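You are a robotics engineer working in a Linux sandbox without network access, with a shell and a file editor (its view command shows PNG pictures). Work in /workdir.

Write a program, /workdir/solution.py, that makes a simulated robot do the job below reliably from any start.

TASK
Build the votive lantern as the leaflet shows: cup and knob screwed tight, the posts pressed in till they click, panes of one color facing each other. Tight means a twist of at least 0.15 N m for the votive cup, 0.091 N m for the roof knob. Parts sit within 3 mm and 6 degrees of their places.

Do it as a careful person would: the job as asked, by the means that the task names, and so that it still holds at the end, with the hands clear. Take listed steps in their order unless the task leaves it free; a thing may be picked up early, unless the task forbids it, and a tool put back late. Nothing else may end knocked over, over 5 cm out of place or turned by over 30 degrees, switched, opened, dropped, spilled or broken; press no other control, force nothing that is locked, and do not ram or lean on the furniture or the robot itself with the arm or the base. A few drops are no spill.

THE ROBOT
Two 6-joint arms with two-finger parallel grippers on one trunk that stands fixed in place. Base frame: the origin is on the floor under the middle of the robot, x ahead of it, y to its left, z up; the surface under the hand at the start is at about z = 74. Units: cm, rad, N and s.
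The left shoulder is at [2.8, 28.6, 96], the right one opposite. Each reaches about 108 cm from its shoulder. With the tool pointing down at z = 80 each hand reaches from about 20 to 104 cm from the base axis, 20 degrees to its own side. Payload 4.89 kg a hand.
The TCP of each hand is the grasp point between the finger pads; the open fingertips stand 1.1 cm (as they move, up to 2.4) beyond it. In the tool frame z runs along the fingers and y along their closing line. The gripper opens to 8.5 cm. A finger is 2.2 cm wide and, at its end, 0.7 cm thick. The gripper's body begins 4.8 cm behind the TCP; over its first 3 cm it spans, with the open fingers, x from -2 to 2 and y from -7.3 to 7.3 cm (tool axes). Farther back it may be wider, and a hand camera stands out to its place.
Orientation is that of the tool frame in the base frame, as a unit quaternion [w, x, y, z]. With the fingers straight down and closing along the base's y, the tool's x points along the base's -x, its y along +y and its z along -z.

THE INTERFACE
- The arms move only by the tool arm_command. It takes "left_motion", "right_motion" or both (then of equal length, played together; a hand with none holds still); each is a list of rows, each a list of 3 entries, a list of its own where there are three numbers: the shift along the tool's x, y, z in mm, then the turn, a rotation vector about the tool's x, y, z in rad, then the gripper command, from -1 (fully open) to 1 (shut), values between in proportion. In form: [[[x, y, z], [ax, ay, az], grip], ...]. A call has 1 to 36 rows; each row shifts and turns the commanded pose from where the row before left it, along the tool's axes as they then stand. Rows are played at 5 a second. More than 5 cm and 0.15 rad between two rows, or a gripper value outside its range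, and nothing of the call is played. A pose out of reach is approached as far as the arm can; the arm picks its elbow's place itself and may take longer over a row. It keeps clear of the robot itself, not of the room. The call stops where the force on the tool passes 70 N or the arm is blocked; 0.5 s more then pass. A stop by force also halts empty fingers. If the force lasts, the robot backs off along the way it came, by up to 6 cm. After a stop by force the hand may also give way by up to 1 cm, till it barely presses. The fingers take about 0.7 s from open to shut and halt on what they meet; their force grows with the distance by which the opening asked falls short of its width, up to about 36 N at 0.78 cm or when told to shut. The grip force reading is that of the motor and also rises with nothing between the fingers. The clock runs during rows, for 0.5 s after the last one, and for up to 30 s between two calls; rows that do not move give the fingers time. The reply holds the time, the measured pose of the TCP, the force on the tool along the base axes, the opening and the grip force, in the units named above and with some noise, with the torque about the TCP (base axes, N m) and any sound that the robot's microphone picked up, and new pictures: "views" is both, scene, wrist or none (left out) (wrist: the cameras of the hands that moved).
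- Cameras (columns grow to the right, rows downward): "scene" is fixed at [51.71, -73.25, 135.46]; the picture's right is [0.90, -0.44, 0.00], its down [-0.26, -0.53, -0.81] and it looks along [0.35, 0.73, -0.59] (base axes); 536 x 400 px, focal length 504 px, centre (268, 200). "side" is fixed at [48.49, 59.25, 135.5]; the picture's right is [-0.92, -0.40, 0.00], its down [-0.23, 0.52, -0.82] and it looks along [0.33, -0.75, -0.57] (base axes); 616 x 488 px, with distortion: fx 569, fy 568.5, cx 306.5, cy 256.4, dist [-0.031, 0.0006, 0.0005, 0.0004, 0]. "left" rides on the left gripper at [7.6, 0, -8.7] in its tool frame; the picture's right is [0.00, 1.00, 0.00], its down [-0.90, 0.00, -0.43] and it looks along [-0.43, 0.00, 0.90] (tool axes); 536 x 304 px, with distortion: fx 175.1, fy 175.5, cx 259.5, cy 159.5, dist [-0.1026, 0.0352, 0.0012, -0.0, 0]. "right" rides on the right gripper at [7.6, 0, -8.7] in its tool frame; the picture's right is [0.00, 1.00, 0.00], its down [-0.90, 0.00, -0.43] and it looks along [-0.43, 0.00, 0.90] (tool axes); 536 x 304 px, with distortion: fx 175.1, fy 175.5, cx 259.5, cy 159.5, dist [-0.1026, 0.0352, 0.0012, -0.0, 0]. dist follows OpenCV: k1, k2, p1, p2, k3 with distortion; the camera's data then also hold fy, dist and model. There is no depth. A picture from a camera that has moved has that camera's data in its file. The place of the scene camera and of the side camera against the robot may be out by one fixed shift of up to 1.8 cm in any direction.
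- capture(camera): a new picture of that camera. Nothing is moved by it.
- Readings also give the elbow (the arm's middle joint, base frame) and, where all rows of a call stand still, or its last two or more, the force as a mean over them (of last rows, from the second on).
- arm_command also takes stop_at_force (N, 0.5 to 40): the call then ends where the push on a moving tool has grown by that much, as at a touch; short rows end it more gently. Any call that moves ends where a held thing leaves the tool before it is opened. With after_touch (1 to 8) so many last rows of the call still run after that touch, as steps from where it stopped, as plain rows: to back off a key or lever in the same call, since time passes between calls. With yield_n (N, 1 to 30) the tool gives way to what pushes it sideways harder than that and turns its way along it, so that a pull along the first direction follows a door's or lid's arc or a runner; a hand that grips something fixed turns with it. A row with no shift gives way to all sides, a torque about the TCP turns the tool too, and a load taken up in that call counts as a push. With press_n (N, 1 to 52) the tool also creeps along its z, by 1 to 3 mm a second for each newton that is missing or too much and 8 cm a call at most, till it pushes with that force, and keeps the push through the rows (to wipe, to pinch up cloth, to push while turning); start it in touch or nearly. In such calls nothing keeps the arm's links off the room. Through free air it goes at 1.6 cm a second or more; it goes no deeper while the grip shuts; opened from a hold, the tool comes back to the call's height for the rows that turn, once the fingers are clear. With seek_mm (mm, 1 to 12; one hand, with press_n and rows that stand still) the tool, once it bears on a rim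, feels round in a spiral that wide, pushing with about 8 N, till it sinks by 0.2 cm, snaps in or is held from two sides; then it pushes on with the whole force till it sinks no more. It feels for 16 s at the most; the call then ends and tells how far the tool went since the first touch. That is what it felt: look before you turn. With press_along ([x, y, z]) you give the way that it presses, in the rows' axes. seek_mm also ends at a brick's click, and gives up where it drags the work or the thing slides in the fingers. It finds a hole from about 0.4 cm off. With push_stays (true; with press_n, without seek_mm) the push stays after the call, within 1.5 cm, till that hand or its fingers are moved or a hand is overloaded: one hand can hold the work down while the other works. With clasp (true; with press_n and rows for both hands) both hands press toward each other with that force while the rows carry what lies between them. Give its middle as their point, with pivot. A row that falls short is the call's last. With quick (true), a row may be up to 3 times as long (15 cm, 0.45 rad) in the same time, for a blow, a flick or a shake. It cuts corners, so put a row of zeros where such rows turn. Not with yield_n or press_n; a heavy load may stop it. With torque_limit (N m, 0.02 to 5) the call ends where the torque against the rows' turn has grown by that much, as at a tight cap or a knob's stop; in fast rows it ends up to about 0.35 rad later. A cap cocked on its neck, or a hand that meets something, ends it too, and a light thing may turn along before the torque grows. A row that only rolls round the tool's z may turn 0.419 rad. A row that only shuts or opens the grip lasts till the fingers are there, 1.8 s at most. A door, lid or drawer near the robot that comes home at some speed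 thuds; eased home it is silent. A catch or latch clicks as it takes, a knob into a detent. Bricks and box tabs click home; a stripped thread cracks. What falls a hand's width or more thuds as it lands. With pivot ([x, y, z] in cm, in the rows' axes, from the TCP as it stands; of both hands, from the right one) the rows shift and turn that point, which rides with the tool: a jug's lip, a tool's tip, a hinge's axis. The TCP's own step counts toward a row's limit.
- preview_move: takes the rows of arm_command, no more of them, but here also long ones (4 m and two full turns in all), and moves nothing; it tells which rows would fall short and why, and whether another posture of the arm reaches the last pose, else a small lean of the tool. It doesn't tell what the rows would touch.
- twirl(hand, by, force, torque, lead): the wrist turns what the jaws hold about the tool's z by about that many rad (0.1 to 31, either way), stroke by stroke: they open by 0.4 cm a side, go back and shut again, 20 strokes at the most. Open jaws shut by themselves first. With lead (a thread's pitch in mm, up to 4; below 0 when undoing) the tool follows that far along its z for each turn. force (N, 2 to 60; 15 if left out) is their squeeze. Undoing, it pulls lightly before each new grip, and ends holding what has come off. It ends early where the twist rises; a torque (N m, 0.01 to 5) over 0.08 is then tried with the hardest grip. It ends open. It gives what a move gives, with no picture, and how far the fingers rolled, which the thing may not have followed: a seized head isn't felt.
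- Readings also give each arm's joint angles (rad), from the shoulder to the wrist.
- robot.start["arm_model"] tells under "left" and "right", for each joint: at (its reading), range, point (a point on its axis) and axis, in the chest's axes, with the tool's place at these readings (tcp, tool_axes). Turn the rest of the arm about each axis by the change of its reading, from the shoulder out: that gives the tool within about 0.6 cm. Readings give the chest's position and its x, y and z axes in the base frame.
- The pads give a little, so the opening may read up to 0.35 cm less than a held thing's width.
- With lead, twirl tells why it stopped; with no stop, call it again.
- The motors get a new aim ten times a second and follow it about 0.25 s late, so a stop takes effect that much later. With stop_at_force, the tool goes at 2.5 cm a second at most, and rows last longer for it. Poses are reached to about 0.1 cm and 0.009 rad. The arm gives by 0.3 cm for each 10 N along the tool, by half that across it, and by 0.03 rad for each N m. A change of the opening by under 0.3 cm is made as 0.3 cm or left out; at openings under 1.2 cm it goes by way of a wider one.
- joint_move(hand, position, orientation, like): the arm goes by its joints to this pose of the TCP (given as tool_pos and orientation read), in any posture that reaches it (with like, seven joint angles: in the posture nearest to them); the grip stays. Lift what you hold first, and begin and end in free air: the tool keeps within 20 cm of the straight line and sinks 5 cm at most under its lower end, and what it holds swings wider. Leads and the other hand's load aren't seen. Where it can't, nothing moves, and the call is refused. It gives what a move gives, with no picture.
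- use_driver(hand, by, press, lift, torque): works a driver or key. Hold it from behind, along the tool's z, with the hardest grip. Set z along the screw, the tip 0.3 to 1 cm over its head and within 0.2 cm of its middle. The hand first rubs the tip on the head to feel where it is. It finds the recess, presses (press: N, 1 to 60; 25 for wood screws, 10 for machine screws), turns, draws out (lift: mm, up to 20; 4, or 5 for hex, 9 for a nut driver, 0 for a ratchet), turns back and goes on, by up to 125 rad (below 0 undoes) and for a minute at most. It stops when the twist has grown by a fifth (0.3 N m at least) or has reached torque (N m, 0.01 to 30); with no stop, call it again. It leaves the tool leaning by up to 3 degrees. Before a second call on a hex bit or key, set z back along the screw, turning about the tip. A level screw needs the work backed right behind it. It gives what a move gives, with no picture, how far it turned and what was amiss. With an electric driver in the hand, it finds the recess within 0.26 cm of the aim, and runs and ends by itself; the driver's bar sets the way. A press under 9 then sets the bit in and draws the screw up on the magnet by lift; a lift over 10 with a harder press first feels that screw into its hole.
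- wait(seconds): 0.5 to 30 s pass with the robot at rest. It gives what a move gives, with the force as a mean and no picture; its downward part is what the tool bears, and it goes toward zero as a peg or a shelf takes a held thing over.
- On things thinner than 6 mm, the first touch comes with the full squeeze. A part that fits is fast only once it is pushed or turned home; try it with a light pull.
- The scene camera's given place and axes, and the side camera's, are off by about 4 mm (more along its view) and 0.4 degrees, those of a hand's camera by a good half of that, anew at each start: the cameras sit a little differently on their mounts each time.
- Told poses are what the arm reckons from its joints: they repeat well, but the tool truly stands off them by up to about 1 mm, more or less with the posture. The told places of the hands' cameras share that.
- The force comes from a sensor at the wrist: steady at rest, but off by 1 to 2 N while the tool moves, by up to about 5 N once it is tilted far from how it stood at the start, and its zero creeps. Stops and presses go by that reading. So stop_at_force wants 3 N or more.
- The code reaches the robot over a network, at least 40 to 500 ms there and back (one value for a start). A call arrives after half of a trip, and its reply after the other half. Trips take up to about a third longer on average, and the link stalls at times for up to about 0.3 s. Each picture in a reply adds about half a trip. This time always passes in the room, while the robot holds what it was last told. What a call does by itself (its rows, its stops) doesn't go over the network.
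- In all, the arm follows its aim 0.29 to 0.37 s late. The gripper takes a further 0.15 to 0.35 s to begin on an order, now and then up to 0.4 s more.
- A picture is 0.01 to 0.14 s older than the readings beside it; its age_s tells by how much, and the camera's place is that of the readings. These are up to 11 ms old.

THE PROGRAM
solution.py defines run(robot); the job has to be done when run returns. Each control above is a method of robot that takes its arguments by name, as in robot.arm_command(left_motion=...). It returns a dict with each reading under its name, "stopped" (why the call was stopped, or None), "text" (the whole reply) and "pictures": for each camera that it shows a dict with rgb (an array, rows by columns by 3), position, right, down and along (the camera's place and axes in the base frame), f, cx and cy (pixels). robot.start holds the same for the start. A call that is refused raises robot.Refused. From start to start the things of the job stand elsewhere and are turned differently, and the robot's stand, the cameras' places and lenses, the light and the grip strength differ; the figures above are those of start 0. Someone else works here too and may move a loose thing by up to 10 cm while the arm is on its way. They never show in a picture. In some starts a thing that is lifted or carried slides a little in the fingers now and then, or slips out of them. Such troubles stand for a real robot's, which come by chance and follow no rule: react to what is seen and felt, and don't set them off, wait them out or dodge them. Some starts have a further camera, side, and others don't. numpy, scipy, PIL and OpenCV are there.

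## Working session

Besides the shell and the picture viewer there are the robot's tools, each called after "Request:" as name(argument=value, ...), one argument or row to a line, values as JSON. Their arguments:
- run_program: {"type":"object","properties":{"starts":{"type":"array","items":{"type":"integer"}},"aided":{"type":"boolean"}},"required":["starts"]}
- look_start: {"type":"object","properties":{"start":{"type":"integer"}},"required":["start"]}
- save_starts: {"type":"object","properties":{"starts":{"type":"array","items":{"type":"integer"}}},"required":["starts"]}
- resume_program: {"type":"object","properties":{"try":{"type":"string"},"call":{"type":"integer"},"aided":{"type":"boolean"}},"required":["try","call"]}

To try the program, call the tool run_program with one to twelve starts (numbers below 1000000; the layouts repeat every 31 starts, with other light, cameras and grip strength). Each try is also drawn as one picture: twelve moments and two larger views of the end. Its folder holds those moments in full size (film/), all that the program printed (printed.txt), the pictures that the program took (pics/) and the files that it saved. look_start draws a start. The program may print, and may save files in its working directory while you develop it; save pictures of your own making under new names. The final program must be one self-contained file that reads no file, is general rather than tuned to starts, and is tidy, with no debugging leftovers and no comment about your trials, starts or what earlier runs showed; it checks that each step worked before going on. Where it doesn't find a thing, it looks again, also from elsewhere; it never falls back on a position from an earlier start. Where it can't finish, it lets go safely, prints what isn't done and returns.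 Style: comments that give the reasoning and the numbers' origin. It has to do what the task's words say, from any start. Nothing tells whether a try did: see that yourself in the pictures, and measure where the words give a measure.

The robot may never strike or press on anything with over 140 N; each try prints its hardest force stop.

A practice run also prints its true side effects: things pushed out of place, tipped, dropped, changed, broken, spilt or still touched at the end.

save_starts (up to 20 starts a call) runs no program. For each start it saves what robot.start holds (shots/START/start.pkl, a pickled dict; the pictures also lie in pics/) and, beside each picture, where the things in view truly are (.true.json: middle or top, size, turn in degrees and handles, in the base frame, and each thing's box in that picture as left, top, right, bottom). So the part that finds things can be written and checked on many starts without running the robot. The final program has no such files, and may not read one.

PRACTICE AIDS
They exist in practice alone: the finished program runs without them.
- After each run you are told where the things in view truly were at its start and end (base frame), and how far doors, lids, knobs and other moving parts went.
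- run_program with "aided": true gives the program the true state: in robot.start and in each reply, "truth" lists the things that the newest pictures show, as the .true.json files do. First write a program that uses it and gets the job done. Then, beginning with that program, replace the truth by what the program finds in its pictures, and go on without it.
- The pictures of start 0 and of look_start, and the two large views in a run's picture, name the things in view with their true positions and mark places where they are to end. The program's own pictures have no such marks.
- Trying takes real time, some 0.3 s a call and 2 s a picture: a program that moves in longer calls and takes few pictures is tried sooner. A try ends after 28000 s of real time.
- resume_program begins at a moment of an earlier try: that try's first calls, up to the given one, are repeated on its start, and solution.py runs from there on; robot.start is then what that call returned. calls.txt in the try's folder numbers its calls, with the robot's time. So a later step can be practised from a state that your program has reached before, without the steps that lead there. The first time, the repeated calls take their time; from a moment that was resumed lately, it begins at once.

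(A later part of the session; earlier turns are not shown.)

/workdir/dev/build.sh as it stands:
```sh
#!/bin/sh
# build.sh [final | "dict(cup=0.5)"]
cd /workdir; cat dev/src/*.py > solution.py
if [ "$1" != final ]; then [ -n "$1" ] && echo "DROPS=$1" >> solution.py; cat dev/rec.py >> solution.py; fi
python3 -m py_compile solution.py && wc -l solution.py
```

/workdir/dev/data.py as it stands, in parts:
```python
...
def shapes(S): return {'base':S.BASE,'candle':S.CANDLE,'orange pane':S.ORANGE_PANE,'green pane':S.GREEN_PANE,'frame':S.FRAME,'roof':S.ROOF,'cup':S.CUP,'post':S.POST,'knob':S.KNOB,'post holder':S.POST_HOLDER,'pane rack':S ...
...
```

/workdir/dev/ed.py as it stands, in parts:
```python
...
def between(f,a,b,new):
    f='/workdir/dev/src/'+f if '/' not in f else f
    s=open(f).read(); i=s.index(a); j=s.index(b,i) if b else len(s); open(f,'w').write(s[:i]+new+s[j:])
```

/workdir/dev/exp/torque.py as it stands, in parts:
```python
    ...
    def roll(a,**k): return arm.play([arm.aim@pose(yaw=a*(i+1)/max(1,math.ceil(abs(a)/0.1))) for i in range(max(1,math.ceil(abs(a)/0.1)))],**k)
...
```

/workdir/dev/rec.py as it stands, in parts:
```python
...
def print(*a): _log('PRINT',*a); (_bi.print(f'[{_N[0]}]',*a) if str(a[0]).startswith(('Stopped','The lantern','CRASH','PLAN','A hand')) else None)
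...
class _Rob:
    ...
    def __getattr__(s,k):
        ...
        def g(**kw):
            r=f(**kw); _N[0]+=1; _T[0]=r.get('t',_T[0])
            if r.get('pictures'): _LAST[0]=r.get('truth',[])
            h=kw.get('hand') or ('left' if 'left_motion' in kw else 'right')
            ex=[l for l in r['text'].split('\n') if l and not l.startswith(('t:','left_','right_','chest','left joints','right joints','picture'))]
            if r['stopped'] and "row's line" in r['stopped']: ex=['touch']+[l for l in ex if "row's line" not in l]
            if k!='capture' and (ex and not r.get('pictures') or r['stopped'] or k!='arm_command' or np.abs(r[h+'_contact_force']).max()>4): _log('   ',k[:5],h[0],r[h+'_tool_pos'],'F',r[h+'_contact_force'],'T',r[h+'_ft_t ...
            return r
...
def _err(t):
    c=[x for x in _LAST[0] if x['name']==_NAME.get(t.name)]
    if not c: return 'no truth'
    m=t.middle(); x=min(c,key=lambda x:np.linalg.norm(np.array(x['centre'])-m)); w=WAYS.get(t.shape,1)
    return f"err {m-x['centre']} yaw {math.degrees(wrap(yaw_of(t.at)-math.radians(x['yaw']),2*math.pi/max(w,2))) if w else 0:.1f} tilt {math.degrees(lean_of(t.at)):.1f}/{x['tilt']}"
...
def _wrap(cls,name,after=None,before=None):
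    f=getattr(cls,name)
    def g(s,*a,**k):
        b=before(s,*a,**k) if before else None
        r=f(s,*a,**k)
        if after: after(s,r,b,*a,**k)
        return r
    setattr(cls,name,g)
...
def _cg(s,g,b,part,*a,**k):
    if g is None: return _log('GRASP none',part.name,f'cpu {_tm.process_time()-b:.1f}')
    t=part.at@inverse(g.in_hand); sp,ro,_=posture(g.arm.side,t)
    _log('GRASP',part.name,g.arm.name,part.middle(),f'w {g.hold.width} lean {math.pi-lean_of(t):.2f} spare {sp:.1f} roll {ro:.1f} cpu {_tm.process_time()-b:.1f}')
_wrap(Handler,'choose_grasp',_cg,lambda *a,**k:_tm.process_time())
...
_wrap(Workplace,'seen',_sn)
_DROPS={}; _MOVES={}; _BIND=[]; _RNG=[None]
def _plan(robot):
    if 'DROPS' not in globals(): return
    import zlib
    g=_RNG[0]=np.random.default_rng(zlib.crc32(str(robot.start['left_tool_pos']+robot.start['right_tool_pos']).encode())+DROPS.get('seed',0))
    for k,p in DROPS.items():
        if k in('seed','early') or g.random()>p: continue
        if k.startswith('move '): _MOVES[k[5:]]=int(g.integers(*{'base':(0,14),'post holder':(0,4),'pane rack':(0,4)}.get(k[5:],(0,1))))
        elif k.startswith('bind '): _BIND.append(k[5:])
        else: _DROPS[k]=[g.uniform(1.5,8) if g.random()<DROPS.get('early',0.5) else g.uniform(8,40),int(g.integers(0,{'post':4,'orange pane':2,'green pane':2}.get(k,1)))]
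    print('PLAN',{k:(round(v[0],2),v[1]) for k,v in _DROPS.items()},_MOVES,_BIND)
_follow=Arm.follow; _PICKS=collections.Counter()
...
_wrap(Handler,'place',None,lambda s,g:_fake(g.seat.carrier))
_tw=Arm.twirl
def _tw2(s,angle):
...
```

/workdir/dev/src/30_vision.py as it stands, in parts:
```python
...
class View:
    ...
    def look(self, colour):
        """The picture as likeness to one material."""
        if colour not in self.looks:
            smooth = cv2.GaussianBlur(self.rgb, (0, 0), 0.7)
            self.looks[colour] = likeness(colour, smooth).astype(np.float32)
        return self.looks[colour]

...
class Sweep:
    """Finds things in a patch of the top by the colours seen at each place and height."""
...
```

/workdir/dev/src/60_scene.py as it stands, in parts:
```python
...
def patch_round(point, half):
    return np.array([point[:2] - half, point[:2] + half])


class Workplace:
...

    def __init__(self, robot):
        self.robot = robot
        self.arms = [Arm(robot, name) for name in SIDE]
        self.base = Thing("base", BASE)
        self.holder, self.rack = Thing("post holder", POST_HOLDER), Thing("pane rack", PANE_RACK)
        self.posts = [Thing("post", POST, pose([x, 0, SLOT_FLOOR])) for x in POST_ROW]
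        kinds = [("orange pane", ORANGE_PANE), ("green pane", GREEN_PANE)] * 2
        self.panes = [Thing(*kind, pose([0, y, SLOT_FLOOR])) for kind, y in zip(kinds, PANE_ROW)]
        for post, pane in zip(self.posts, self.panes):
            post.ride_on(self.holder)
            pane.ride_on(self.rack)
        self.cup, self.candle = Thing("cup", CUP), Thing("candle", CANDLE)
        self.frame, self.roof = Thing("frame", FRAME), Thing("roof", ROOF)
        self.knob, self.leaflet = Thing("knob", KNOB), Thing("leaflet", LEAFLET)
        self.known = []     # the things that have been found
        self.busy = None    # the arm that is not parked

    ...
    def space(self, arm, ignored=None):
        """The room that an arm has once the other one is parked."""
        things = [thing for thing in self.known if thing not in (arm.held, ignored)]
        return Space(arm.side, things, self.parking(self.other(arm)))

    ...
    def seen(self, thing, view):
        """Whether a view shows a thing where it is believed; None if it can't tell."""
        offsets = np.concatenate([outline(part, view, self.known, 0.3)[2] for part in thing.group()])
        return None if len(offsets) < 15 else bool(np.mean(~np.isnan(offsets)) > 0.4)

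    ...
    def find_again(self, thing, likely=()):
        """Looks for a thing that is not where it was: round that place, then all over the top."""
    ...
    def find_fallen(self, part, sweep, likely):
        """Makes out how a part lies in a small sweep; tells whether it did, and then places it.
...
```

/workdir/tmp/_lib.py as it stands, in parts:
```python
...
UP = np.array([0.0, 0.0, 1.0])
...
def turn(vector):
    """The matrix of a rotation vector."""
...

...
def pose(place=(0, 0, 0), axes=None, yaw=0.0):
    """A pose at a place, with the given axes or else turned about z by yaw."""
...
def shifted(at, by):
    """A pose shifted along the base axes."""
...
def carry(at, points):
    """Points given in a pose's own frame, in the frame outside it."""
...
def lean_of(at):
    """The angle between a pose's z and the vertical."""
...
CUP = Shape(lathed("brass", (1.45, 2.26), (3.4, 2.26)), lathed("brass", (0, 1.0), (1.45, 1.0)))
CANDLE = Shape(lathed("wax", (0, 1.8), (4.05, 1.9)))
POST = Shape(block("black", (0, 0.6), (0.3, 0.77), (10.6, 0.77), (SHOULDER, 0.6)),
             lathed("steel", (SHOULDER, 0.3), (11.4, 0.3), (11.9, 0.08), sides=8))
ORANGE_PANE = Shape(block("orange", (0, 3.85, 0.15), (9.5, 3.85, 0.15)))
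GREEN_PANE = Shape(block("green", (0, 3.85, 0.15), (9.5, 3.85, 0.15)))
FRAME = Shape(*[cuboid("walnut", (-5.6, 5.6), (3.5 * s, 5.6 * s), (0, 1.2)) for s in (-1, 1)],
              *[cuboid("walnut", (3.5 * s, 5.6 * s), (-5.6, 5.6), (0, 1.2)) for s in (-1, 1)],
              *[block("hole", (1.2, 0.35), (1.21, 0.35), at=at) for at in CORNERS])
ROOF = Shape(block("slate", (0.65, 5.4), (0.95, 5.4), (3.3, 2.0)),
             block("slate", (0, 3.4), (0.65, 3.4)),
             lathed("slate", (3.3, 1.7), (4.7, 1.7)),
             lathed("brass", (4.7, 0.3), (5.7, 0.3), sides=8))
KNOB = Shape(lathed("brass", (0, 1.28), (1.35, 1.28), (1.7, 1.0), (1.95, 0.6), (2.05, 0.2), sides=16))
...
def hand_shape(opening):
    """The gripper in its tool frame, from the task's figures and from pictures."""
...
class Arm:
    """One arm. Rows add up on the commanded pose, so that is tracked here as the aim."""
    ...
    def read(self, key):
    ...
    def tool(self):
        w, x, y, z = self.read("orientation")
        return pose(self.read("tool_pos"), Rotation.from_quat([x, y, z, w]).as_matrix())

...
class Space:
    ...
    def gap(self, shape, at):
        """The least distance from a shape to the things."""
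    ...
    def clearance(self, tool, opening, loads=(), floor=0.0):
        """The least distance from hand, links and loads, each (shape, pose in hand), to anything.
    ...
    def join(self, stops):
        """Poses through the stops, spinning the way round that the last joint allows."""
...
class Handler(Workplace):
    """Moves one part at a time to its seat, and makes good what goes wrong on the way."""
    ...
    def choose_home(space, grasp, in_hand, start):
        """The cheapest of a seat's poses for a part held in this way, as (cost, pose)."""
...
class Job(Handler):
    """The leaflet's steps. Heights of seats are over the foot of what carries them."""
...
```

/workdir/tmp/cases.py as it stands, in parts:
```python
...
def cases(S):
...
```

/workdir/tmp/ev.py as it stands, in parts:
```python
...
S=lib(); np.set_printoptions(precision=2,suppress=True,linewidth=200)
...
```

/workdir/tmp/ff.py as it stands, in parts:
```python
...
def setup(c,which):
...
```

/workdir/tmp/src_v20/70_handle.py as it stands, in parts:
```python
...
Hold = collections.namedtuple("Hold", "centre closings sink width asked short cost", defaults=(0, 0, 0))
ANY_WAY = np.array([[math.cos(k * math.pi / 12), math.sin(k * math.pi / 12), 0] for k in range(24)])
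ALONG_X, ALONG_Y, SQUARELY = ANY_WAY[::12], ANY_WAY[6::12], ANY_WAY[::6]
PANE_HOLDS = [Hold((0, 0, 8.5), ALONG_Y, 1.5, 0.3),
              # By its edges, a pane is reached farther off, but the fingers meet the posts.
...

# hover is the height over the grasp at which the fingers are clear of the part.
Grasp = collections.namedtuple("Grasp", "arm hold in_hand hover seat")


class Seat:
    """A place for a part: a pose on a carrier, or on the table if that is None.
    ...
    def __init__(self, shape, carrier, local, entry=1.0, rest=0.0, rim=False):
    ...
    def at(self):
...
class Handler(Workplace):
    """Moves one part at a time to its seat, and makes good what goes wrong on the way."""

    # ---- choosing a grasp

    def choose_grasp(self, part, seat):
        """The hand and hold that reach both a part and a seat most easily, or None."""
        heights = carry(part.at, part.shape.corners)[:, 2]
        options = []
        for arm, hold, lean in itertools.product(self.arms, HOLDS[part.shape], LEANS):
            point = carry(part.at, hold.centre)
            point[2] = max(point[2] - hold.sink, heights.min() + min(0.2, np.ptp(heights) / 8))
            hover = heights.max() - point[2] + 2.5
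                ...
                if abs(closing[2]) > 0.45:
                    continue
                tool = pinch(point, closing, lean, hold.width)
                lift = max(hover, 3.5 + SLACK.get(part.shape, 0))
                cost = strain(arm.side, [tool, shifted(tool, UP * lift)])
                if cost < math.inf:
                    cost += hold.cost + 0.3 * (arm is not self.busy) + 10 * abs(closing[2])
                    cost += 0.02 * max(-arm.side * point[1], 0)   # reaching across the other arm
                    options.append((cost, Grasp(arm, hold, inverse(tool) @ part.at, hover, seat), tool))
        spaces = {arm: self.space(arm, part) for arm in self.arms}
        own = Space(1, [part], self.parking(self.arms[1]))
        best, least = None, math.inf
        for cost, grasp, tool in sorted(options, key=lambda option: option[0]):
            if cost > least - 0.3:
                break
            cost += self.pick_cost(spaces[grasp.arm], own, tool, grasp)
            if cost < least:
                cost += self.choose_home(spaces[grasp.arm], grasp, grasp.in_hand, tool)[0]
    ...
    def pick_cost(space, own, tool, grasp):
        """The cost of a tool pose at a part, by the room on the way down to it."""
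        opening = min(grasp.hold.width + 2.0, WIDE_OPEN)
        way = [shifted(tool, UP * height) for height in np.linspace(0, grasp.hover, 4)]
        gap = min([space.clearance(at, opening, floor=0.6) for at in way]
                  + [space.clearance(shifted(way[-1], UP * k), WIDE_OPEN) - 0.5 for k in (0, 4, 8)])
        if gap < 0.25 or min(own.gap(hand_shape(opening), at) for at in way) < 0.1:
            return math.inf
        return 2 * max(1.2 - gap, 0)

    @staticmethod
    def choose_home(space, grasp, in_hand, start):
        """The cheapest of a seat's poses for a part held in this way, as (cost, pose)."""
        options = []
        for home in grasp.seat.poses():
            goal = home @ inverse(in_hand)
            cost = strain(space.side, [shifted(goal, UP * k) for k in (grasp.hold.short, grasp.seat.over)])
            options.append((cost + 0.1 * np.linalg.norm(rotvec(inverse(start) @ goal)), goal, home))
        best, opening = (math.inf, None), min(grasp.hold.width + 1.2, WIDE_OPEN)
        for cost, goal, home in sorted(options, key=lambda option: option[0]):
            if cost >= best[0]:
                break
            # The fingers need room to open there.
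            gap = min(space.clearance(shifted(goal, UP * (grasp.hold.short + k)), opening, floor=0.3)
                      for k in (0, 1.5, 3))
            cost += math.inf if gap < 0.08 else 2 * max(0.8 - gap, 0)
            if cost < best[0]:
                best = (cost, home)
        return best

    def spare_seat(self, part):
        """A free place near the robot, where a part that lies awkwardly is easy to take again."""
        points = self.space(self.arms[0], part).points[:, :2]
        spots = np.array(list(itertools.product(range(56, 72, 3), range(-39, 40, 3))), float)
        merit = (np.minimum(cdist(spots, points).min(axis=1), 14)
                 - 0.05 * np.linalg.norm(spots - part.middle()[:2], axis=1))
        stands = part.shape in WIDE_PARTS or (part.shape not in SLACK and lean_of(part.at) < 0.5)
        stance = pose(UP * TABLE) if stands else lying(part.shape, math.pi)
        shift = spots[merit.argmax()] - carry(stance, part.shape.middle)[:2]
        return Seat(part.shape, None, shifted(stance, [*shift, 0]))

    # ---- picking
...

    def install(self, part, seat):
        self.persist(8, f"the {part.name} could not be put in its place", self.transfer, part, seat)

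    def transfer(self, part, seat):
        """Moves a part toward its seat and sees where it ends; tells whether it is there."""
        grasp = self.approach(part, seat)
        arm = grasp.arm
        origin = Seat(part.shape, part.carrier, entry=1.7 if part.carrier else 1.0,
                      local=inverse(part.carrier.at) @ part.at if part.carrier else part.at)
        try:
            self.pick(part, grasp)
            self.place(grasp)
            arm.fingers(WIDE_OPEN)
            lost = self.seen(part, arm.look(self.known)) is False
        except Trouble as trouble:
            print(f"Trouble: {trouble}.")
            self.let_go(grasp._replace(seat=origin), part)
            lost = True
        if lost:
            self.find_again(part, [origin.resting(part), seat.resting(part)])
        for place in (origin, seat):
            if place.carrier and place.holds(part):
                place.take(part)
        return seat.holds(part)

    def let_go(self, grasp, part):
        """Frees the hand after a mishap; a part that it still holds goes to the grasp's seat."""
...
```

```bash
cd /workdir; export OMP_NUM_THREADS=1; cat > tmp/e.py <<'E'
import sys; sys.path.insert(0,'dev'); from ed import *
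between('70_handle.py','PANE_HOLDS = [','LEANS = ','''# The first hold is the usual one; the others serve where a part is far off or has fallen.
# A pane that is held by its edges is let go early, since the fingers would meet the posts.
PANE_HOLDS = [Hold((0, 0, 8.5), ALONG_Y, 1.5, 0.3)] + [
    Hold((0, 0, z), ALONG_X, 0.8, 7.6, asked=7.3, short=11.8 - z, cost=14 - z) for z in (9, 8, 6.5, 5, 2)]
HOLDS = {
    CUP: [Hold((0, 0, 2.4), ANY_WAY, 1.4, 4.5), Hold((0, 0, 2.4), ANY_WAY, 0.2, 4.5, cost=4)],
    CANDLE: [Hold((0, 0, 3.3), ANY_WAY, 1.1, 3.8, asked=3.45)],   # wax gets half the squeeze
    POST: [Hold((0, 0, 8.5), SQUARELY, 1.4, 1.6)]
    + [Hold((0, 0, z), SQUARELY, 0.6, 1.6, cost=3 + abs(z - 8)) for z in (10, 8, 5.5, 3, 1)],
    ORANGE_PANE: PANE_HOLDS,
    GREEN_PANE: PANE_HOLDS,
    FRAME: [Hold(4.55 * way + 0.6 * UP, [way, -way], 0.4, 2.1) for way in SQUARELY],
    ROOF: [Hold((0, 0, 4.2), ANY_WAY, 0.75, 3.4)],
    KNOB: [Hold((0, 0, 1.4), ANY_WAY, 1.15, 2.55)]
    + [Hold(0.5 * way + UP, [across, -across], 0.3, 2.55, cost=4)
       for way, across in zip(ANY_WAY, np.roll(ANY_WAY, 6, axis=0))]
    + [Hold(0.5 * way + UP, [UP, -UP], 0.3, 2.05, cost=4) for way in SQUARELY]}
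''')
sub('70_handle.py','''# hover is the height over the grasp at which the fingers are clear of the part.
Grasp = collections.namedtuple("Grasp", "arm hold in_hand hover seat")
''','''
class Grasp(collections.namedtuple("Grasp", "arm hold in_hand hover seat")):
    """A plan for a move; hover is the height at which the fingers are clear of the part."""

    @property
    def short(self):
        """How far over its seat the part is let go; it has to be well inside by then."""
        return self.hold.short if self.hold.short < self.seat.entry - 3 else 0
''')
s=open('dev/src/70_handle.py').read().replace('grasp.hold.short','grasp.short'); open('dev/src/70_handle.py','w').write(s)
sub('70_handle.py','''                    options.append((cost, Grasp(arm, hold, inverse(tool) @ part.at, hover, seat), tool))
''','''                    in_hand = inverse(tool) @ part.at
                    cost += 2 * sum(old.arm is arm and np.allclose(old.in_hand, in_hand, atol=0.1)
                                    for old in self.failed)
                    options.append((cost, Grasp(arm, hold, in_hand, hover, seat), tool))
''')
sub('70_handle.py','''        gap = min([space.clearance(at, opening, floor=0.6) for at in way]
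''','''        gap = min([space.clearance(at, opening, floor=0.6) for at in way]
                  + [space.clearance(tool, max(grasp.hold.width - 1, 0), floor=1.5)]   # nothing else is pinched
''')
sub('70_handle.py','''    # ---- choosing a grasp
''','''    def __init__(self, robot):
        super().__init__(robot)
        self.failed = []   # grasps that went wrong with the present part; others are tried first

    # ---- choosing a grasp
''')
sub('70_handle.py','''    def install(self, part, seat):
''','''    def install(self, part, seat):
        self.failed = []
''')
sub('70_handle.py','''            self.let_go(grasp._replace(seat=origin), part)
''','''            self.failed.append(grasp)
            self.let_go(grasp._replace(seat=origin), part)
''')
sub('dev/rec.py',"        elif k.startswith('bind ')","        elif k.startswith('lay '): _LAY.append(k[4:])\n        elif k.startswith('bind ')")
sub('dev/rec.py',"_BIND=[];","_BIND=[]; _LAY=[];")
sub('dev/rec.py',"_MOVES,_BIND)","_MOVES,_BIND,_LAY)")
sub('dev/rec.py',"_tw=Arm.twirl",'''def _lay(s,part,seat):
    if part.name in _LAY:
        _LAY.remove(part.name); keep=part.at; part.at=part.at@pose(axes=turn([1,0,0])); sp=s.spare_seat(part); part.at=keep
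        g=_RNG[0]; m=carry(sp.local,part.shape.middle); sp.local=pose(m+[g.uniform(0,5),0,0],yaw=g.uniform(-3,3) if DROPS.get('any') else 0)@pose(-m)@sp.local
        s.failed=[]; print('INJECTED LAY',part.name); s.transfer(part,sp); s.find_again(part); print('LAID',part.name,_err(part))
_wrap(Handler,'install',None,_lay)
_tw=Arm.twirl''')
sub('dev/rec.py',"if k in('seed','early')","if k in('seed','early','any')")
sub('dev/rec.py',"f'w {g.hold.width} lean","f'w {g.hold.width} z {g.hold.centre[2]} {\"spare \" if g.seat.carrier is None else \"\"}lean")
E
python3 tmp/e.py; cat > tmp/gp.py <<'E'
# grasp planning on the fallen cases
import sys; sys.path.insert(0,'tmp'); from ff import *
class R: start={f'{h}_{k}':v for h in('left','right') for k,v in(('orientation',[0,0,1,0]),('tool_pos',[50,0,100]),('opening',8.5))}
def seats(S,j,name):
    P=S.pose; U=S.UP
    return {'cup':S.Seat(S.CUP,j.base,P(U*3),rest=.3),'candle':S.Seat(S.CANDLE,j.base,P(U*4.6),entry=1.8),'post':S.Seat(S.POST,j.base,P([4.3,4.3,1.8]),entry=1.2),'frame':S.Seat(S.FRAME,j.base,P(U*12.7)),'roof':S.Seat(S.ROOF,j.base,P(U*13.2)),'knob':S.Seat(S.KNOB,j.base,P(U*18))}.get(name) or S.Seat(shapes(S)[name],j.base,P(yaw=(name[0]=='g')*S.QUARTER)@P([0,4.3,3]),entry=9.7)
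def two(c):
    w,part,V=setup(c,'near'); p=np.array(c['truth']['centre']); ok=w.find_fallen(part,S.Sweep(V,S.patch_round(p+[.5,.5,0],4+part.shape.radius)),c['likely'])
    j=S.Job(R); j.known=w.known; j.base=[t for t in w.known if t.name=='base'][0]; t0=time.process_time()
    g=j.choose_grasp(part,seats(S,j,c['name'])) or j.choose_grasp(part,j.spare_seat(part))
    return f"{c['name']:11s} {c['run'][1:3]}s{c['run'][9:]:3s} n{c['near'][0]['n']} {p} tilt {c['truth']['tilt']}/{math.degrees(S.lean_of(part.at)):.0f} {ok} "+(f"w {g.hold.width} z {g.hold.centre[2]} lean {math.pi-S.lean_of(part.at@np.linalg.inv(g.in_hand)):.2f} {'spare' if g.seat.carrier is None else ''}" if g else 'NONE')+f' cpu {time.process_time()-t0:.1f}'
import multiprocessing as mp
with mp.Pool(2) as P: print('\n'.join(P.map(two,sorted([c for c in cases(S) if c['truth']['tilt']>3],key=lambda c:c['name']),1)))
E
python3 tmp/gp.py
```

```text
candle      20s27  n191 [72.1 -1.6 78.9] tilt 91/90 True w 3.8 z 3.3 lean 0.90  cpu 1.2
candle      19s18  n106 [64.9 -1.  81.6] tilt 48/44 True w 3.8 z 3.3 lean 0.60  cpu 1.9
cup         20s27  n137 [90.7 21.  76.1] tilt 54/52 True w 4.5 z 2.4 lean 0.45  cpu 0.4
cup         20s30  n198 [ 65.3 -17.2  76.3] tilt 87/86 True w 4.5 z 2.4 lean 0.75  cpu 1.1
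cup         19s19  n54 [76.9 18.4 76.2] tilt 57/54 True w 4.5 z 2.4 lean 0.46  cpu 0.8
frame       20s25  n109 [ 85.2 -13.6  76.5] tilt 18/18 True w 2.1 z 0.6 lean 0.15  cpu 0.2
frame       20s27  n110 [80.6 15.7 75.5] tilt 9/0 False w 2.1 z 0.6 lean 0.00  cpu 0.2
green pane  20s25  n135 [ 70.  -32.2  80.3] tilt 30/30 True w 7.6 z 5 lean 0.15  cpu 1.1
green pane  20s27  n164 [ 91.2 -20.1  80.2] tilt 29/30 True w 7.6 z 2 lean 0.01  cpu 0.5
green pane  20s28  n248 [86.9 -8.6 78.5] tilt 73/107 True w 7.6 z 5 lean 0.90  cpu 0.9
green pane  20s30  n76 [ 88.4 -17.9  80.2] tilt 29/29 True w 7.6 z 5 lean 0.15  cpu 0.4
green pane  20s31  n134 [ 83.9 -32.9  80.2] tilt 29/30 True w 7.6 z 5 lean 0.30  cpu 0.7
green pane  20s34  n187 [ 71.5 -13.5  75.6] tilt 108/72 True NONE cpu 4.2
green pane  19s24  n424 [65.5 -5.  84.7] tilt 52/52 True w 7.6 z 6.5 lean 0.31  cpu 1.4
green pane  19s24  n502 [56.3 30.3 74.1] tilt 90/90 True w 7.6 z 9 lean 0.60  cpu 0.8
knob        20s25  n81 [63.7 -2.5 75.3] tilt 90/90 True w 2.55 z 1.4 lean 0.75  cpu 3.2
knob        20s37  n53 [104.   13.6  75.3] tilt 90/90 True w 2.05 z 1.0 lean 0.45 spare cpu 0.5
knob        19s22  n464 [ 92.6 -22.   75.3] tilt 90/90 True w 2.05 z 1.0 lean 0.00 spare cpu 2.7
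orange pane 20s27  n245 [ 76.2 -25.4  75.5] tilt 106/106 True w 7.6 z 9 lean 0.90  cpu 1.0
orange pane 20s28  n82 [ 67.6 -20.8  80.5] tilt 26/26 True w 7.6 z 2 lean 0.15  cpu 1.3
orange pane 20s29  n255 [ 76.5 -25.5  80.3] tilt 32/32 True w 7.6 z 5 lean 0.15  cpu 0.4
orange pane 20s31  n189 [ 75.9 -33.2  80.8] tilt 14/14 True NONE cpu 1.8
orange pane 20s34  n292 [ 57.5 -27.3  75.4] tilt 105/106 True w 7.6 z 9 lean 0.90  cpu 1.2
orange pane 19s10  n269 [ 80.5 -11.8  76.2] tilt 71/71 True NONE cpu 2.7
orange pane 19s24  n279 [ 72.1 -29.2  80.2] tilt 29/30 True NONE cpu 1.6
post        20s34  n159 [69.7 22.5 74.8] tilt 90/90 True w 1.6 z 8.5 lean 0.75  cpu 0.6
post        19s19  n200 [75.8 12.3 74.8] tilt 90/90 True w 1.6 z 5.5 lean 0.75  cpu 2.1
post        19s20  n197 [81.1 26.1 76.1] tilt 105/106 True w 1.6 z 8.5 lean 0.90  cpu 0.9
roof        20s27  n55 [88.6  0.5 77.7] tilt 17/17 True w 3.4 z 4.2 lean 0.15  cpu 0.2
roof        20s29  n82 [75.1 -2.8 77.9] tilt 20/20 True w 3.4 z 4.2 lean 0.15  cpu 0.2
roof        20s37  n107 [ 83.3 -15.   77.1] tilt 4/4 True w 3.4 z 4.2 lean 0.01  cpu 0.1
```

```bash
cd /workdir; export OMP_NUM_THREADS=1; python3 tmp/ff1.py 20s34:187 20s31:189 19s24:279 20s28:248; cat > tmp/gq.py <<'E'
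import sys; sys.path.insert(0,'tmp'); from ff import *
class R: start={f'{h}_{k}':v for h in('left','right') for k,v in(('orientation',[0,0,1,0]),('tool_pos',[50,0,100]),('opening',8.5))}
C=cases(S)
for a in sys.argv[1:]:
    r,n=a.split(':'); c=[c for c in C if c['run'][1:3]+'s'+c['run'][9:]==r and c['near'][0]['n']==int(n)][0]; p=np.array(c['truth']['centre'])
    w,part,V=setup(c,'near'); ok=w.find_fallen(part,S.Sweep(V,S.patch_round(p+[.5,.5,0],4+part.shape.radius)),c['likely'])
    j=S.Job(R); j.known=w.known; out=[]; pc=S.Handler.pick_cost
    def f(space,own,tool,g):
        op=min(g.hold.width+2,8.5); way=[S.shifted(tool,S.UP*h) for h in np.linspace(0,g.hover,4)]
        v=[min(space.clearance(at,op,floor=.6) for at in way),space.clearance(tool,max(g.hold.width-1,0),floor=1.5),min(space.clearance(S.shifted(way[-1],S.UP*k),8.5)-.5 for k in(0,4,8)),min(own.gap(S.hand_shape(op),at) for at in way)+.15]
        out.append((round(min(v),2),np.array(v),g.hold.width,g.hold.centre[2],round(math.pi-S.lean_of(tool),2),round(j.choose_home(space,g,g.in_hand,tool)[0],1))); return math.inf
    j.pick_cost=f; j.choose_grasp(part,j.spare_seat(part)); print(a,'width axis',part.at[:3,0],'z',part.at[:3,2])
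    for o in sorted(out,key=lambda o:-o[0])[:5]: print('  ',o)
E
python3 tmp/gq.py 20s34:187 20s31:189 19s24:279 19s10:269
```

```text
20s34:187 True 317.99999999999994 0.9587020648967551 [ 71.3  -13.67  75.51] [ 71.5 -13.5  75.6] 72.21652087535537 108 overlap False propped True
20s31:189 True 275.50000000000006 0.8832335329341318 [ 75.93 -33.2   80.81] [ 75.9 -33.2  80.8] 13.907889750225545 14 overlap False propped True
19s24:279 True 331.5 0.9629629629629629 [ 72.11 -29.26  80.37] [ 72.1 -29.2  80.2] 29.528384717749482 29 overlap False propped True
20s28:248 True 330.0 0.9655172413793104 [86.82 -8.65 78.35] [86.9 -8.6 78.5] 107.42921829166178 73 overlap False propped True
20s34:187 width axis [ 1.    0.   -0.01] z [ 0.01 -0.95  0.31]
   (np.float64(0.15), array([0.15, 0.76, 2.06, 0.54]), 7.6, 9, 0.3, np.float64(1.3))
   (np.float64(0.15), array([0.15, 0.76, 2.06, 0.54]), 7.6, 9, 0.3, np.float64(1.5))
   (np.float64(0.15), array([0.15, 0.76, 2.06, 0.54]), 7.6, 9, 0.3, np.float64(1.5))
   (np.float64(0.15), array([0.15, 0.76, 2.06, 0.54]), 7.6, 9, 0.3, np.float64(1.3))
   (np.float64(0.14), array([0.14, 0.32, 2.5 , 0.54]), 7.6, 9, 0.01, inf)
20s31:189 width axis [-0.45  0.89  0.  ] z [0.22 0.11 0.97]
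   (np.float64(0.1), array([0.14, 0.1 , 2.5 , 0.37]), 7.6, 2, 0.3, inf)
   (np.float64(0.1), array([0.14, 0.1 , 2.5 , 0.37]), 7.6, 2, 0.3, inf)
   (np.float64(0.06), array([0.38, 0.06, 2.5 , 0.54]), 7.6, 2, 0.9, inf)
   (np.float64(0.06), array([0.38, 0.06, 2.5 , 0.54]), 7.6, 2, 0.9, inf)
   (np.float64(0.05), array([0.17, 0.05, 2.5 , 0.54]), 7.6, 2, 0.6, inf)
19s24:279 width axis [ 0.02  1.   -0.01] z [-0.49  0.02  0.87]
   (np.float64(0.54), array([0.91, 0.6 , 2.5 , 0.54]), 7.6, 2, 0.3, inf)
   (np.float64(0.52), array([1.13, 0.57, 2.5 , 0.52]), 7.6, 2, 0.15, inf)
   (np.float64(0.36), array([0.49, 0.36, 2.5 , 0.53]), 7.6, 5, 0.3, inf)
   (np.float64(0.36), array([0.5 , 0.36, 2.5 , 0.53]), 7.6, 5, 0.6, inf)
   (np.float64(0.31), array([0.54, 0.31, 2.5 , 0.53]), 7.6, 5, 0.45, inf)
19s10:269 width axis [-0.9   0.41  0.14] z [0.44 0.83 0.33]
   (np.float64(-0.08), array([-0.08,  0.26,  0.38,  0.46]), 7.6, 2, 0.21, inf)
   (np.float64(-0.2), array([-0.2 ,  0.03, -0.06,  0.43]), 7.6, 2, 0.14, inf)
   (np.float64(-0.32), array([-0.09, -0.31, -0.32,  0.47]), 7.6, 5, 0.33, np.float64(1.6))
   (np.float64(-0.32), array([-0.22, -0.32, -0.3 ,  0.48]), 7.6, 5, 0.47, np.float64(1.4))
   (np.float64(-0.38), array([-0.31, -0.3 , -0.38,  0.46]), 7.6, 5, 0.21, inf)
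```

View /workdir/tmp/a.png

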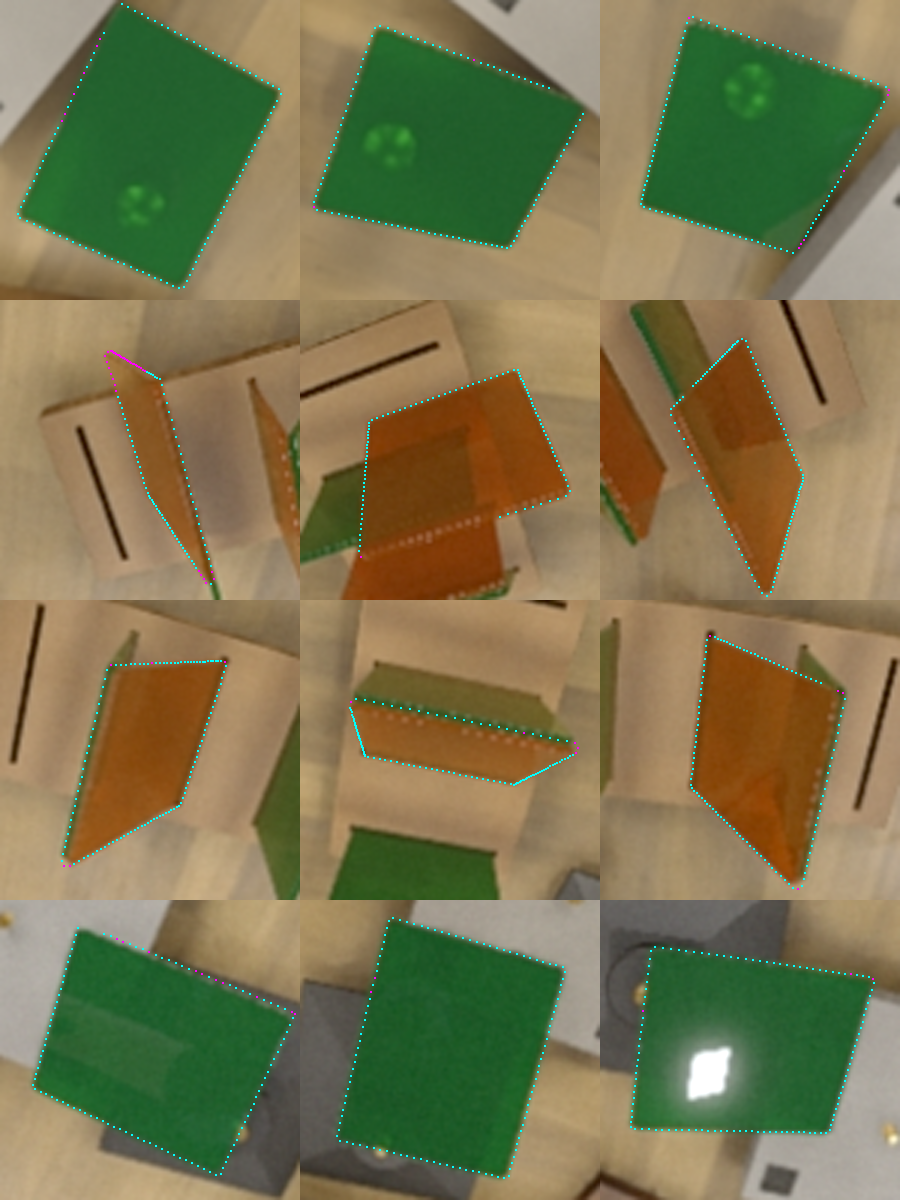

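```bash
cd /workdir; export OMP_NUM_THREADS=1; cat > tmp/e.py <<'E'
import sys; sys.path.insert(0,'dev'); from ed import *
between('70_handle.py','PANE_HOLDS = [','HOLDS = {','''PANE_HOLDS = [Hold((x, 0, 8.5), ALONG_Y, 1.5, 0.3, cost=2 * abs(x)) for x in (0, -2, 2)] + [
    Hold((0, 0, z), ALONG_X, 0.8, 7.6, asked=7.3, short=11.8 - z, cost=13 - z) for z in (8, 6.5, 5, 2)]
''')
sub('70_handle.py','self.seat.entry - 3 else 0','self.seat.entry - 2.5 else 0')
sub('70_handle.py','''        if gap < 0.25 or min(own.gap(hand_shape(opening), at) for at in way) < 0.1:
            return math.inf
        return 2 * max(1.2 - gap, 0)
''','''        if gap < -0.1 or min(own.gap(hand_shape(opening), at) for at in way) < 0.1:
            return math.inf
        return 2 * max(1.2 - gap, 0) + 15 * (gap < 0.25)   # brushing past is the last resort
''')
sub('70_handle.py','''space.clearance(shifted(goal, UP * (grasp.short + k)), opening, floor=0.3)
                      for k in (0, 1.5, 3))''','''space.clearance(shifted(goal, UP * ((grasp.short or grasp.seat.rest) + k)),
                                      opening, floor=0.3) for k in (0, 1.5, 3))''')
sub('70_handle.py','''        return Seat(part.shape, None, shifted(stance, [*shift, 0]))
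''','''        # The fingertips may well reach the top before the part does.
        return Seat(part.shape, None, shifted(stance, [*shift, 0]), entry=2.0, rest=1.0)
''')
sub('70_handle.py','''            lost = self.seen(part, arm.look(self.known)) is False
''','''            lost = grasp.seat is not seat or self.seen(part, arm.look(self.known)) is False
''')
E
python3 tmp/e.py; python3 tmp/gp.py | grep pane; sh dev/build.sh "{'lay cup':1,'lay post':1,'lay orange pane':1,'lay knob':1,'seed':1}"
```

```text
green pane  20s25  n135 [ 70.  -32.2  80.3] tilt 30/30 True w 7.6 z 5 lean 0.15  cpu 0.8
green pane  20s27  n164 [ 91.2 -20.1  80.2] tilt 29/30 True w 7.6 z 2 lean 0.01  cpu 0.4
green pane  20s28  n248 [86.9 -8.6 78.5] tilt 73/107 True w 7.6 z 5 lean 0.90  cpu 0.7
green pane  20s30  n76 [ 88.4 -17.9  80.2] tilt 29/29 True w 7.6 z 5 lean 0.15  cpu 0.3
green pane  20s31  n134 [ 83.9 -32.9  80.2] tilt 29/30 True w 7.6 z 5 lean 0.30  cpu 0.6
green pane  20s34  n187 [ 71.5 -13.5  75.6] tilt 108/72 True w 7.6 z 8 lean 0.15 spare cpu 3.2
green pane  19s24  n424 [65.5 -5.  84.7] tilt 52/52 True w 7.6 z 6.5 lean 0.31  cpu 1.1
green pane  19s24  n502 [56.3 30.3 74.1] tilt 90/90 True w 7.6 z 8 lean 0.60  cpu 0.6
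orange pane 20s27  n245 [ 76.2 -25.4  75.5] tilt 106/106 True w 7.6 z 8 lean 0.90  cpu 0.8
orange pane 20s28  n82 [ 67.6 -20.8  80.5] tilt 26/26 True w 7.6 z 2 lean 0.15  cpu 1.6
orange pane 20s29  n255 [ 76.5 -25.5  80.3] tilt 32/32 True w 7.6 z 5 lean 0.15  cpu 0.3
orange pane 20s31  n189 [ 75.9 -33.2  80.8] tilt 14/14 True w 0.3 z 8.5 lean 0.24  cpu 0.6
orange pane 20s34  n292 [ 57.5 -27.3  75.4] tilt 105/106 True w 7.6 z 8 lean 0.90  cpu 0.9
orange pane 19s10  n269 [ 80.5 -11.8  76.2] tilt 71/71 True w 7.6 z 2 lean 0.21 spare cpu 2.3
orange pane 19s24  n279 [ 72.1 -29.2  80.2] tilt 29/30 True w 7.6 z 5 lean 0.15  cpu 0.6
1881 solution.py
```

Request:
run_program(
  starts=[25,27,28],
  aided=true,
)

```text
start 25: the program ran to its end; ended at 1087 s after 413 calls; force stops 0; side effects: none; picture: runs/021_start25/film.png
truly, at the start (base frame, cm): lantern base middle [74.4, -15.0, 76.0], turned -153.0 degrees; votive candle middle [67.3, 11.5, 76.1], turned -153.0 degrees; orange glass pane middle [63.7, -29.9, 79.3], turned -120.0 degrees; green glass pane middle [67.6, -32.1, 79.3], turned -120.0 degrees; orange glass pane middle [71.4, -34.2, 79.3], turned -120.0 degrees; green glass pane middle [75.2, -36.4, 79.3], turned -120.0 degrees; lantern top frame middle [91.8, -7.6, 74.6], turned -72.0 degrees; lantern roof middle [92.1, -21.9, 76.8], turned -92.0 degrees; votive cup middle [87.2, 22.2, 75.7], turned -39.0 degrees; lantern post middle [74.3, 12.6, 80.5], turned -2.0 degrees; lantern post middle [79.3, 12.3, 80.5], turned -2.0 degrees; lantern post middle [84.3, 12.1, 80.5], turned -2.0 degrees; lantern post middle [89.3, 11.9, 80.5], turned -2.0 degrees; roof knob middle [69.2, -0.1, 75.0], turned -29.0 degrees; glass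 pane holder middle [69.5, -33.1, 75.1], turned -120.0 degrees; lantern post holder middle [81.8, 12.2, 75.2], turned -2.0 degrees
truly, at the end (base frame, cm): lantern base middle [74.3, -15.0, 76.0], turned -153.0 degrees; votive candle middle [74.4, -15.0, 80.8], turned -157.0 degrees; orange glass pane middle [57.5, 9.0, 74.1], turned 90.0 degrees; green glass pane middle [67.6, -32.1, 79.3], turned -120.0 degrees; orange glass pane middle [71.4, -34.2, 79.3], turned -120.0 degrees; green glass pane middle [75.2, -36.4, 79.3], turned -120.0 degrees; lantern top frame middle [91.8, -7.6, 74.6], turned -72.0 degrees; lantern roof middle [92.1, -21.9, 76.8], turned -92.0 degrees; votive cup middle [74.3, -15.0, 78.7], turned -45.0 degrees; lantern post middle [80.1, -16.9, 81.8], turned 26.0 degrees; lantern post middle [76.3, -9.2, 81.8], turned 27.0 degrees; lantern post middle [72.4, -20.8, 81.8], turned -64.0 degrees; lantern post middle [68.6, -13.1, 81.8], turned 26.0 degrees; roof knob middle [69.2, -0.1, 75.0], turned -29.0 degrees; glass pane holder middle [69.5, -33.1, 75.1], turned -120.0 degrees
[0] PLAN {} {} [] ['cup', 'post', 'orange pane', 'knob']
[412] Stopped: the orange pane was not found. Not done: the orange panes, the green panes, the frame, the roof, the knob.

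start 27: the program ran to its end; ended at 2303 s after 890 calls; force stops 0; side effects: none; picture: runs/021_start27/film.png
truly, at the start (base frame, cm): lantern base middle [76.4, 1.6, 76.0], turned -172.0 degrees; votive candle middle [63.6, -8.9, 76.1], turned 17.0 degrees; orange glass pane middle [80.8, -23.7, 79.3], turned -70.0 degrees; green glass pane middle [85.0, -22.1, 79.3], turned -70.0 degrees; orange glass pane middle [89.1, -20.6, 79.3], turned -70.0 degrees; green glass pane middle [93.2, -19.1, 79.3], turned -70.0 degrees; lantern top frame middle [90.8, 18.4, 74.6], turned -90.0 degrees; lantern roof middle [92.3, -5.4, 76.8], turned 78.0 degrees; votive cup middle [98.2, 28.6, 75.7], turned 102.0 degrees; lantern post middle [65.4, 26.3, 80.5], turned -4.0 degrees; lantern post middle [70.4, 26.0, 80.5], turned -4.0 degrees; lantern post middle [75.3, 25.7, 80.5], turned -4.0 degrees; lantern post middle [80.3, 25.4, 80.5], turned -4.0 degrees; roof knob middle [62.1, 9.5, 75.0], turned -128.0 degrees; lantern post holder middle [72.9, 25.8, 75.2], turned -4.0 degrees
truly, at the end (base frame, cm): lantern base middle [76.5, 1.7, 76.0], turned -172.0 degrees; votive candle middle [76.4, 1.7, 80.8], turned 12.0 degrees; orange glass pane middle [66.0, -27.0, 74.1], turned 90.0 degrees; green glass pane middle [85.0, -22.1, 79.3], turned -70.0 degrees; orange glass pane middle [89.1, -20.6, 79.3], turned -70.0 degrees; green glass pane middle [93.2, -19.1, 79.3], turned -70.0 degrees; lantern top frame middle [90.8, 18.4, 74.6], turned -90.0 degrees; lantern roof middle [92.3, -5.4, 76.8], turned 78.0 degrees; votive cup middle [76.5, 1.7, 78.7], turned 24.0 degrees; lantern post middle [81.3, -2.0, 81.8], turned -82.0 degrees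; lantern post middle [80.1, 6.5, 81.8], turned 8.0 degrees; lantern post middle [72.8, -3.2, 81.8], turned 8.0 degrees; lantern post middle [71.6, 5.3, 81.8], turned 7.0 degrees; roof knob middle [62.1, 9.5, 75.0], turned -128.0 degrees
[0] PLAN {} {} [] ['cup', 'post', 'orange pane', 'knob']
[889] Stopped: the orange pane could not be put in its place. Not done: the orange panes, the green panes, the frame, the roof, the knob.

start 28: the program ran to its end; ended at 2360 s after 783 calls; force stops 0; side effects: none; picture: runs/021_start28/film.png
truly, at the start (base frame, cm): lantern base middle [79.2, -6.4, 76.0], turned -87.0 degrees; votive candle middle [76.1, -36.0, 76.1], turned 65.0 degrees; orange glass pane middle [65.1, -22.2, 79.3], turned -83.0 degrees; green glass pane middle [69.5, -21.7, 79.3], turned -83.0 degrees; orange glass pane middle [73.9, -21.1, 79.3], turned -83.0 degrees; green glass pane middle [78.2, -20.5, 79.3], turned -83.0 degrees; lantern top frame middle [94.0, 10.8, 74.6], turned -103.0 degrees; lantern roof middle [92.5, -9.8, 76.8], turned -92.0 degrees; votive cup middle [66.3, -5.0, 75.7], turned -113.0 degrees; lantern post middle [65.9, 11.6, 80.5], turned -4.0 degrees; lantern post middle [70.9, 11.3, 80.5], turned -4.0 degrees; lantern post middle [75.8, 10.9, 80.5], turned -4.0 degrees; lantern post middle [80.8, 10.6, 80.5], turned -4.0 degrees; roof knob middle [61.5, -11.9, 75.0], turned -102.0 degrees; glass pane holder middle [71.7, -21.4, 75.1], turned -83.0 degrees; lantern post holder middle [73.3, 11.1, 75.2], turned -4.0 degrees
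truly, at the end (base frame, cm): lantern base middle [79.3, -6.3, 76.0], turned -88.0 degrees; votive candle middle [79.3, -6.4, 80.8], turned 67.0 degrees; orange glass pane middle [57.2, -39.0, 74.1], turned 90.0 degrees; green glass pane middle [69.5, -21.7, 79.3], turned -82.0 degrees; orange glass pane middle [73.9, -21.1, 79.3], turned -82.0 degrees; green glass pane middle [78.2, -20.5, 79.3], turned -82.0 degrees; lantern top frame middle [94.0, 10.8, 74.6], turned -103.0 degrees; lantern roof middle [92.5, -9.8, 76.8], turned -92.0 degrees; votive cup middle [79.3, -6.3, 78.7], turned -123.0 degrees; lantern post middle [83.7, -10.5, 81.8], turned -88.0 degrees; lantern post middle [83.4, -1.9, 81.8], turned 2.0 degrees; lantern post middle [75.1, -10.8, 81.8], turned 2.0 degrees; lantern post middle [74.8, -2.2, 81.8], turned 2.0 degrees; roof knob middle [61.5, -11.9, 75.0], turned -102.0 degrees
[0] PLAN {} {} [] ['cup', 'post', 'orange pane', 'knob']
[782] Stopped: the orange pane was not found. Not done: the orange panes, the green panes, the frame, the roof, the knob.
```

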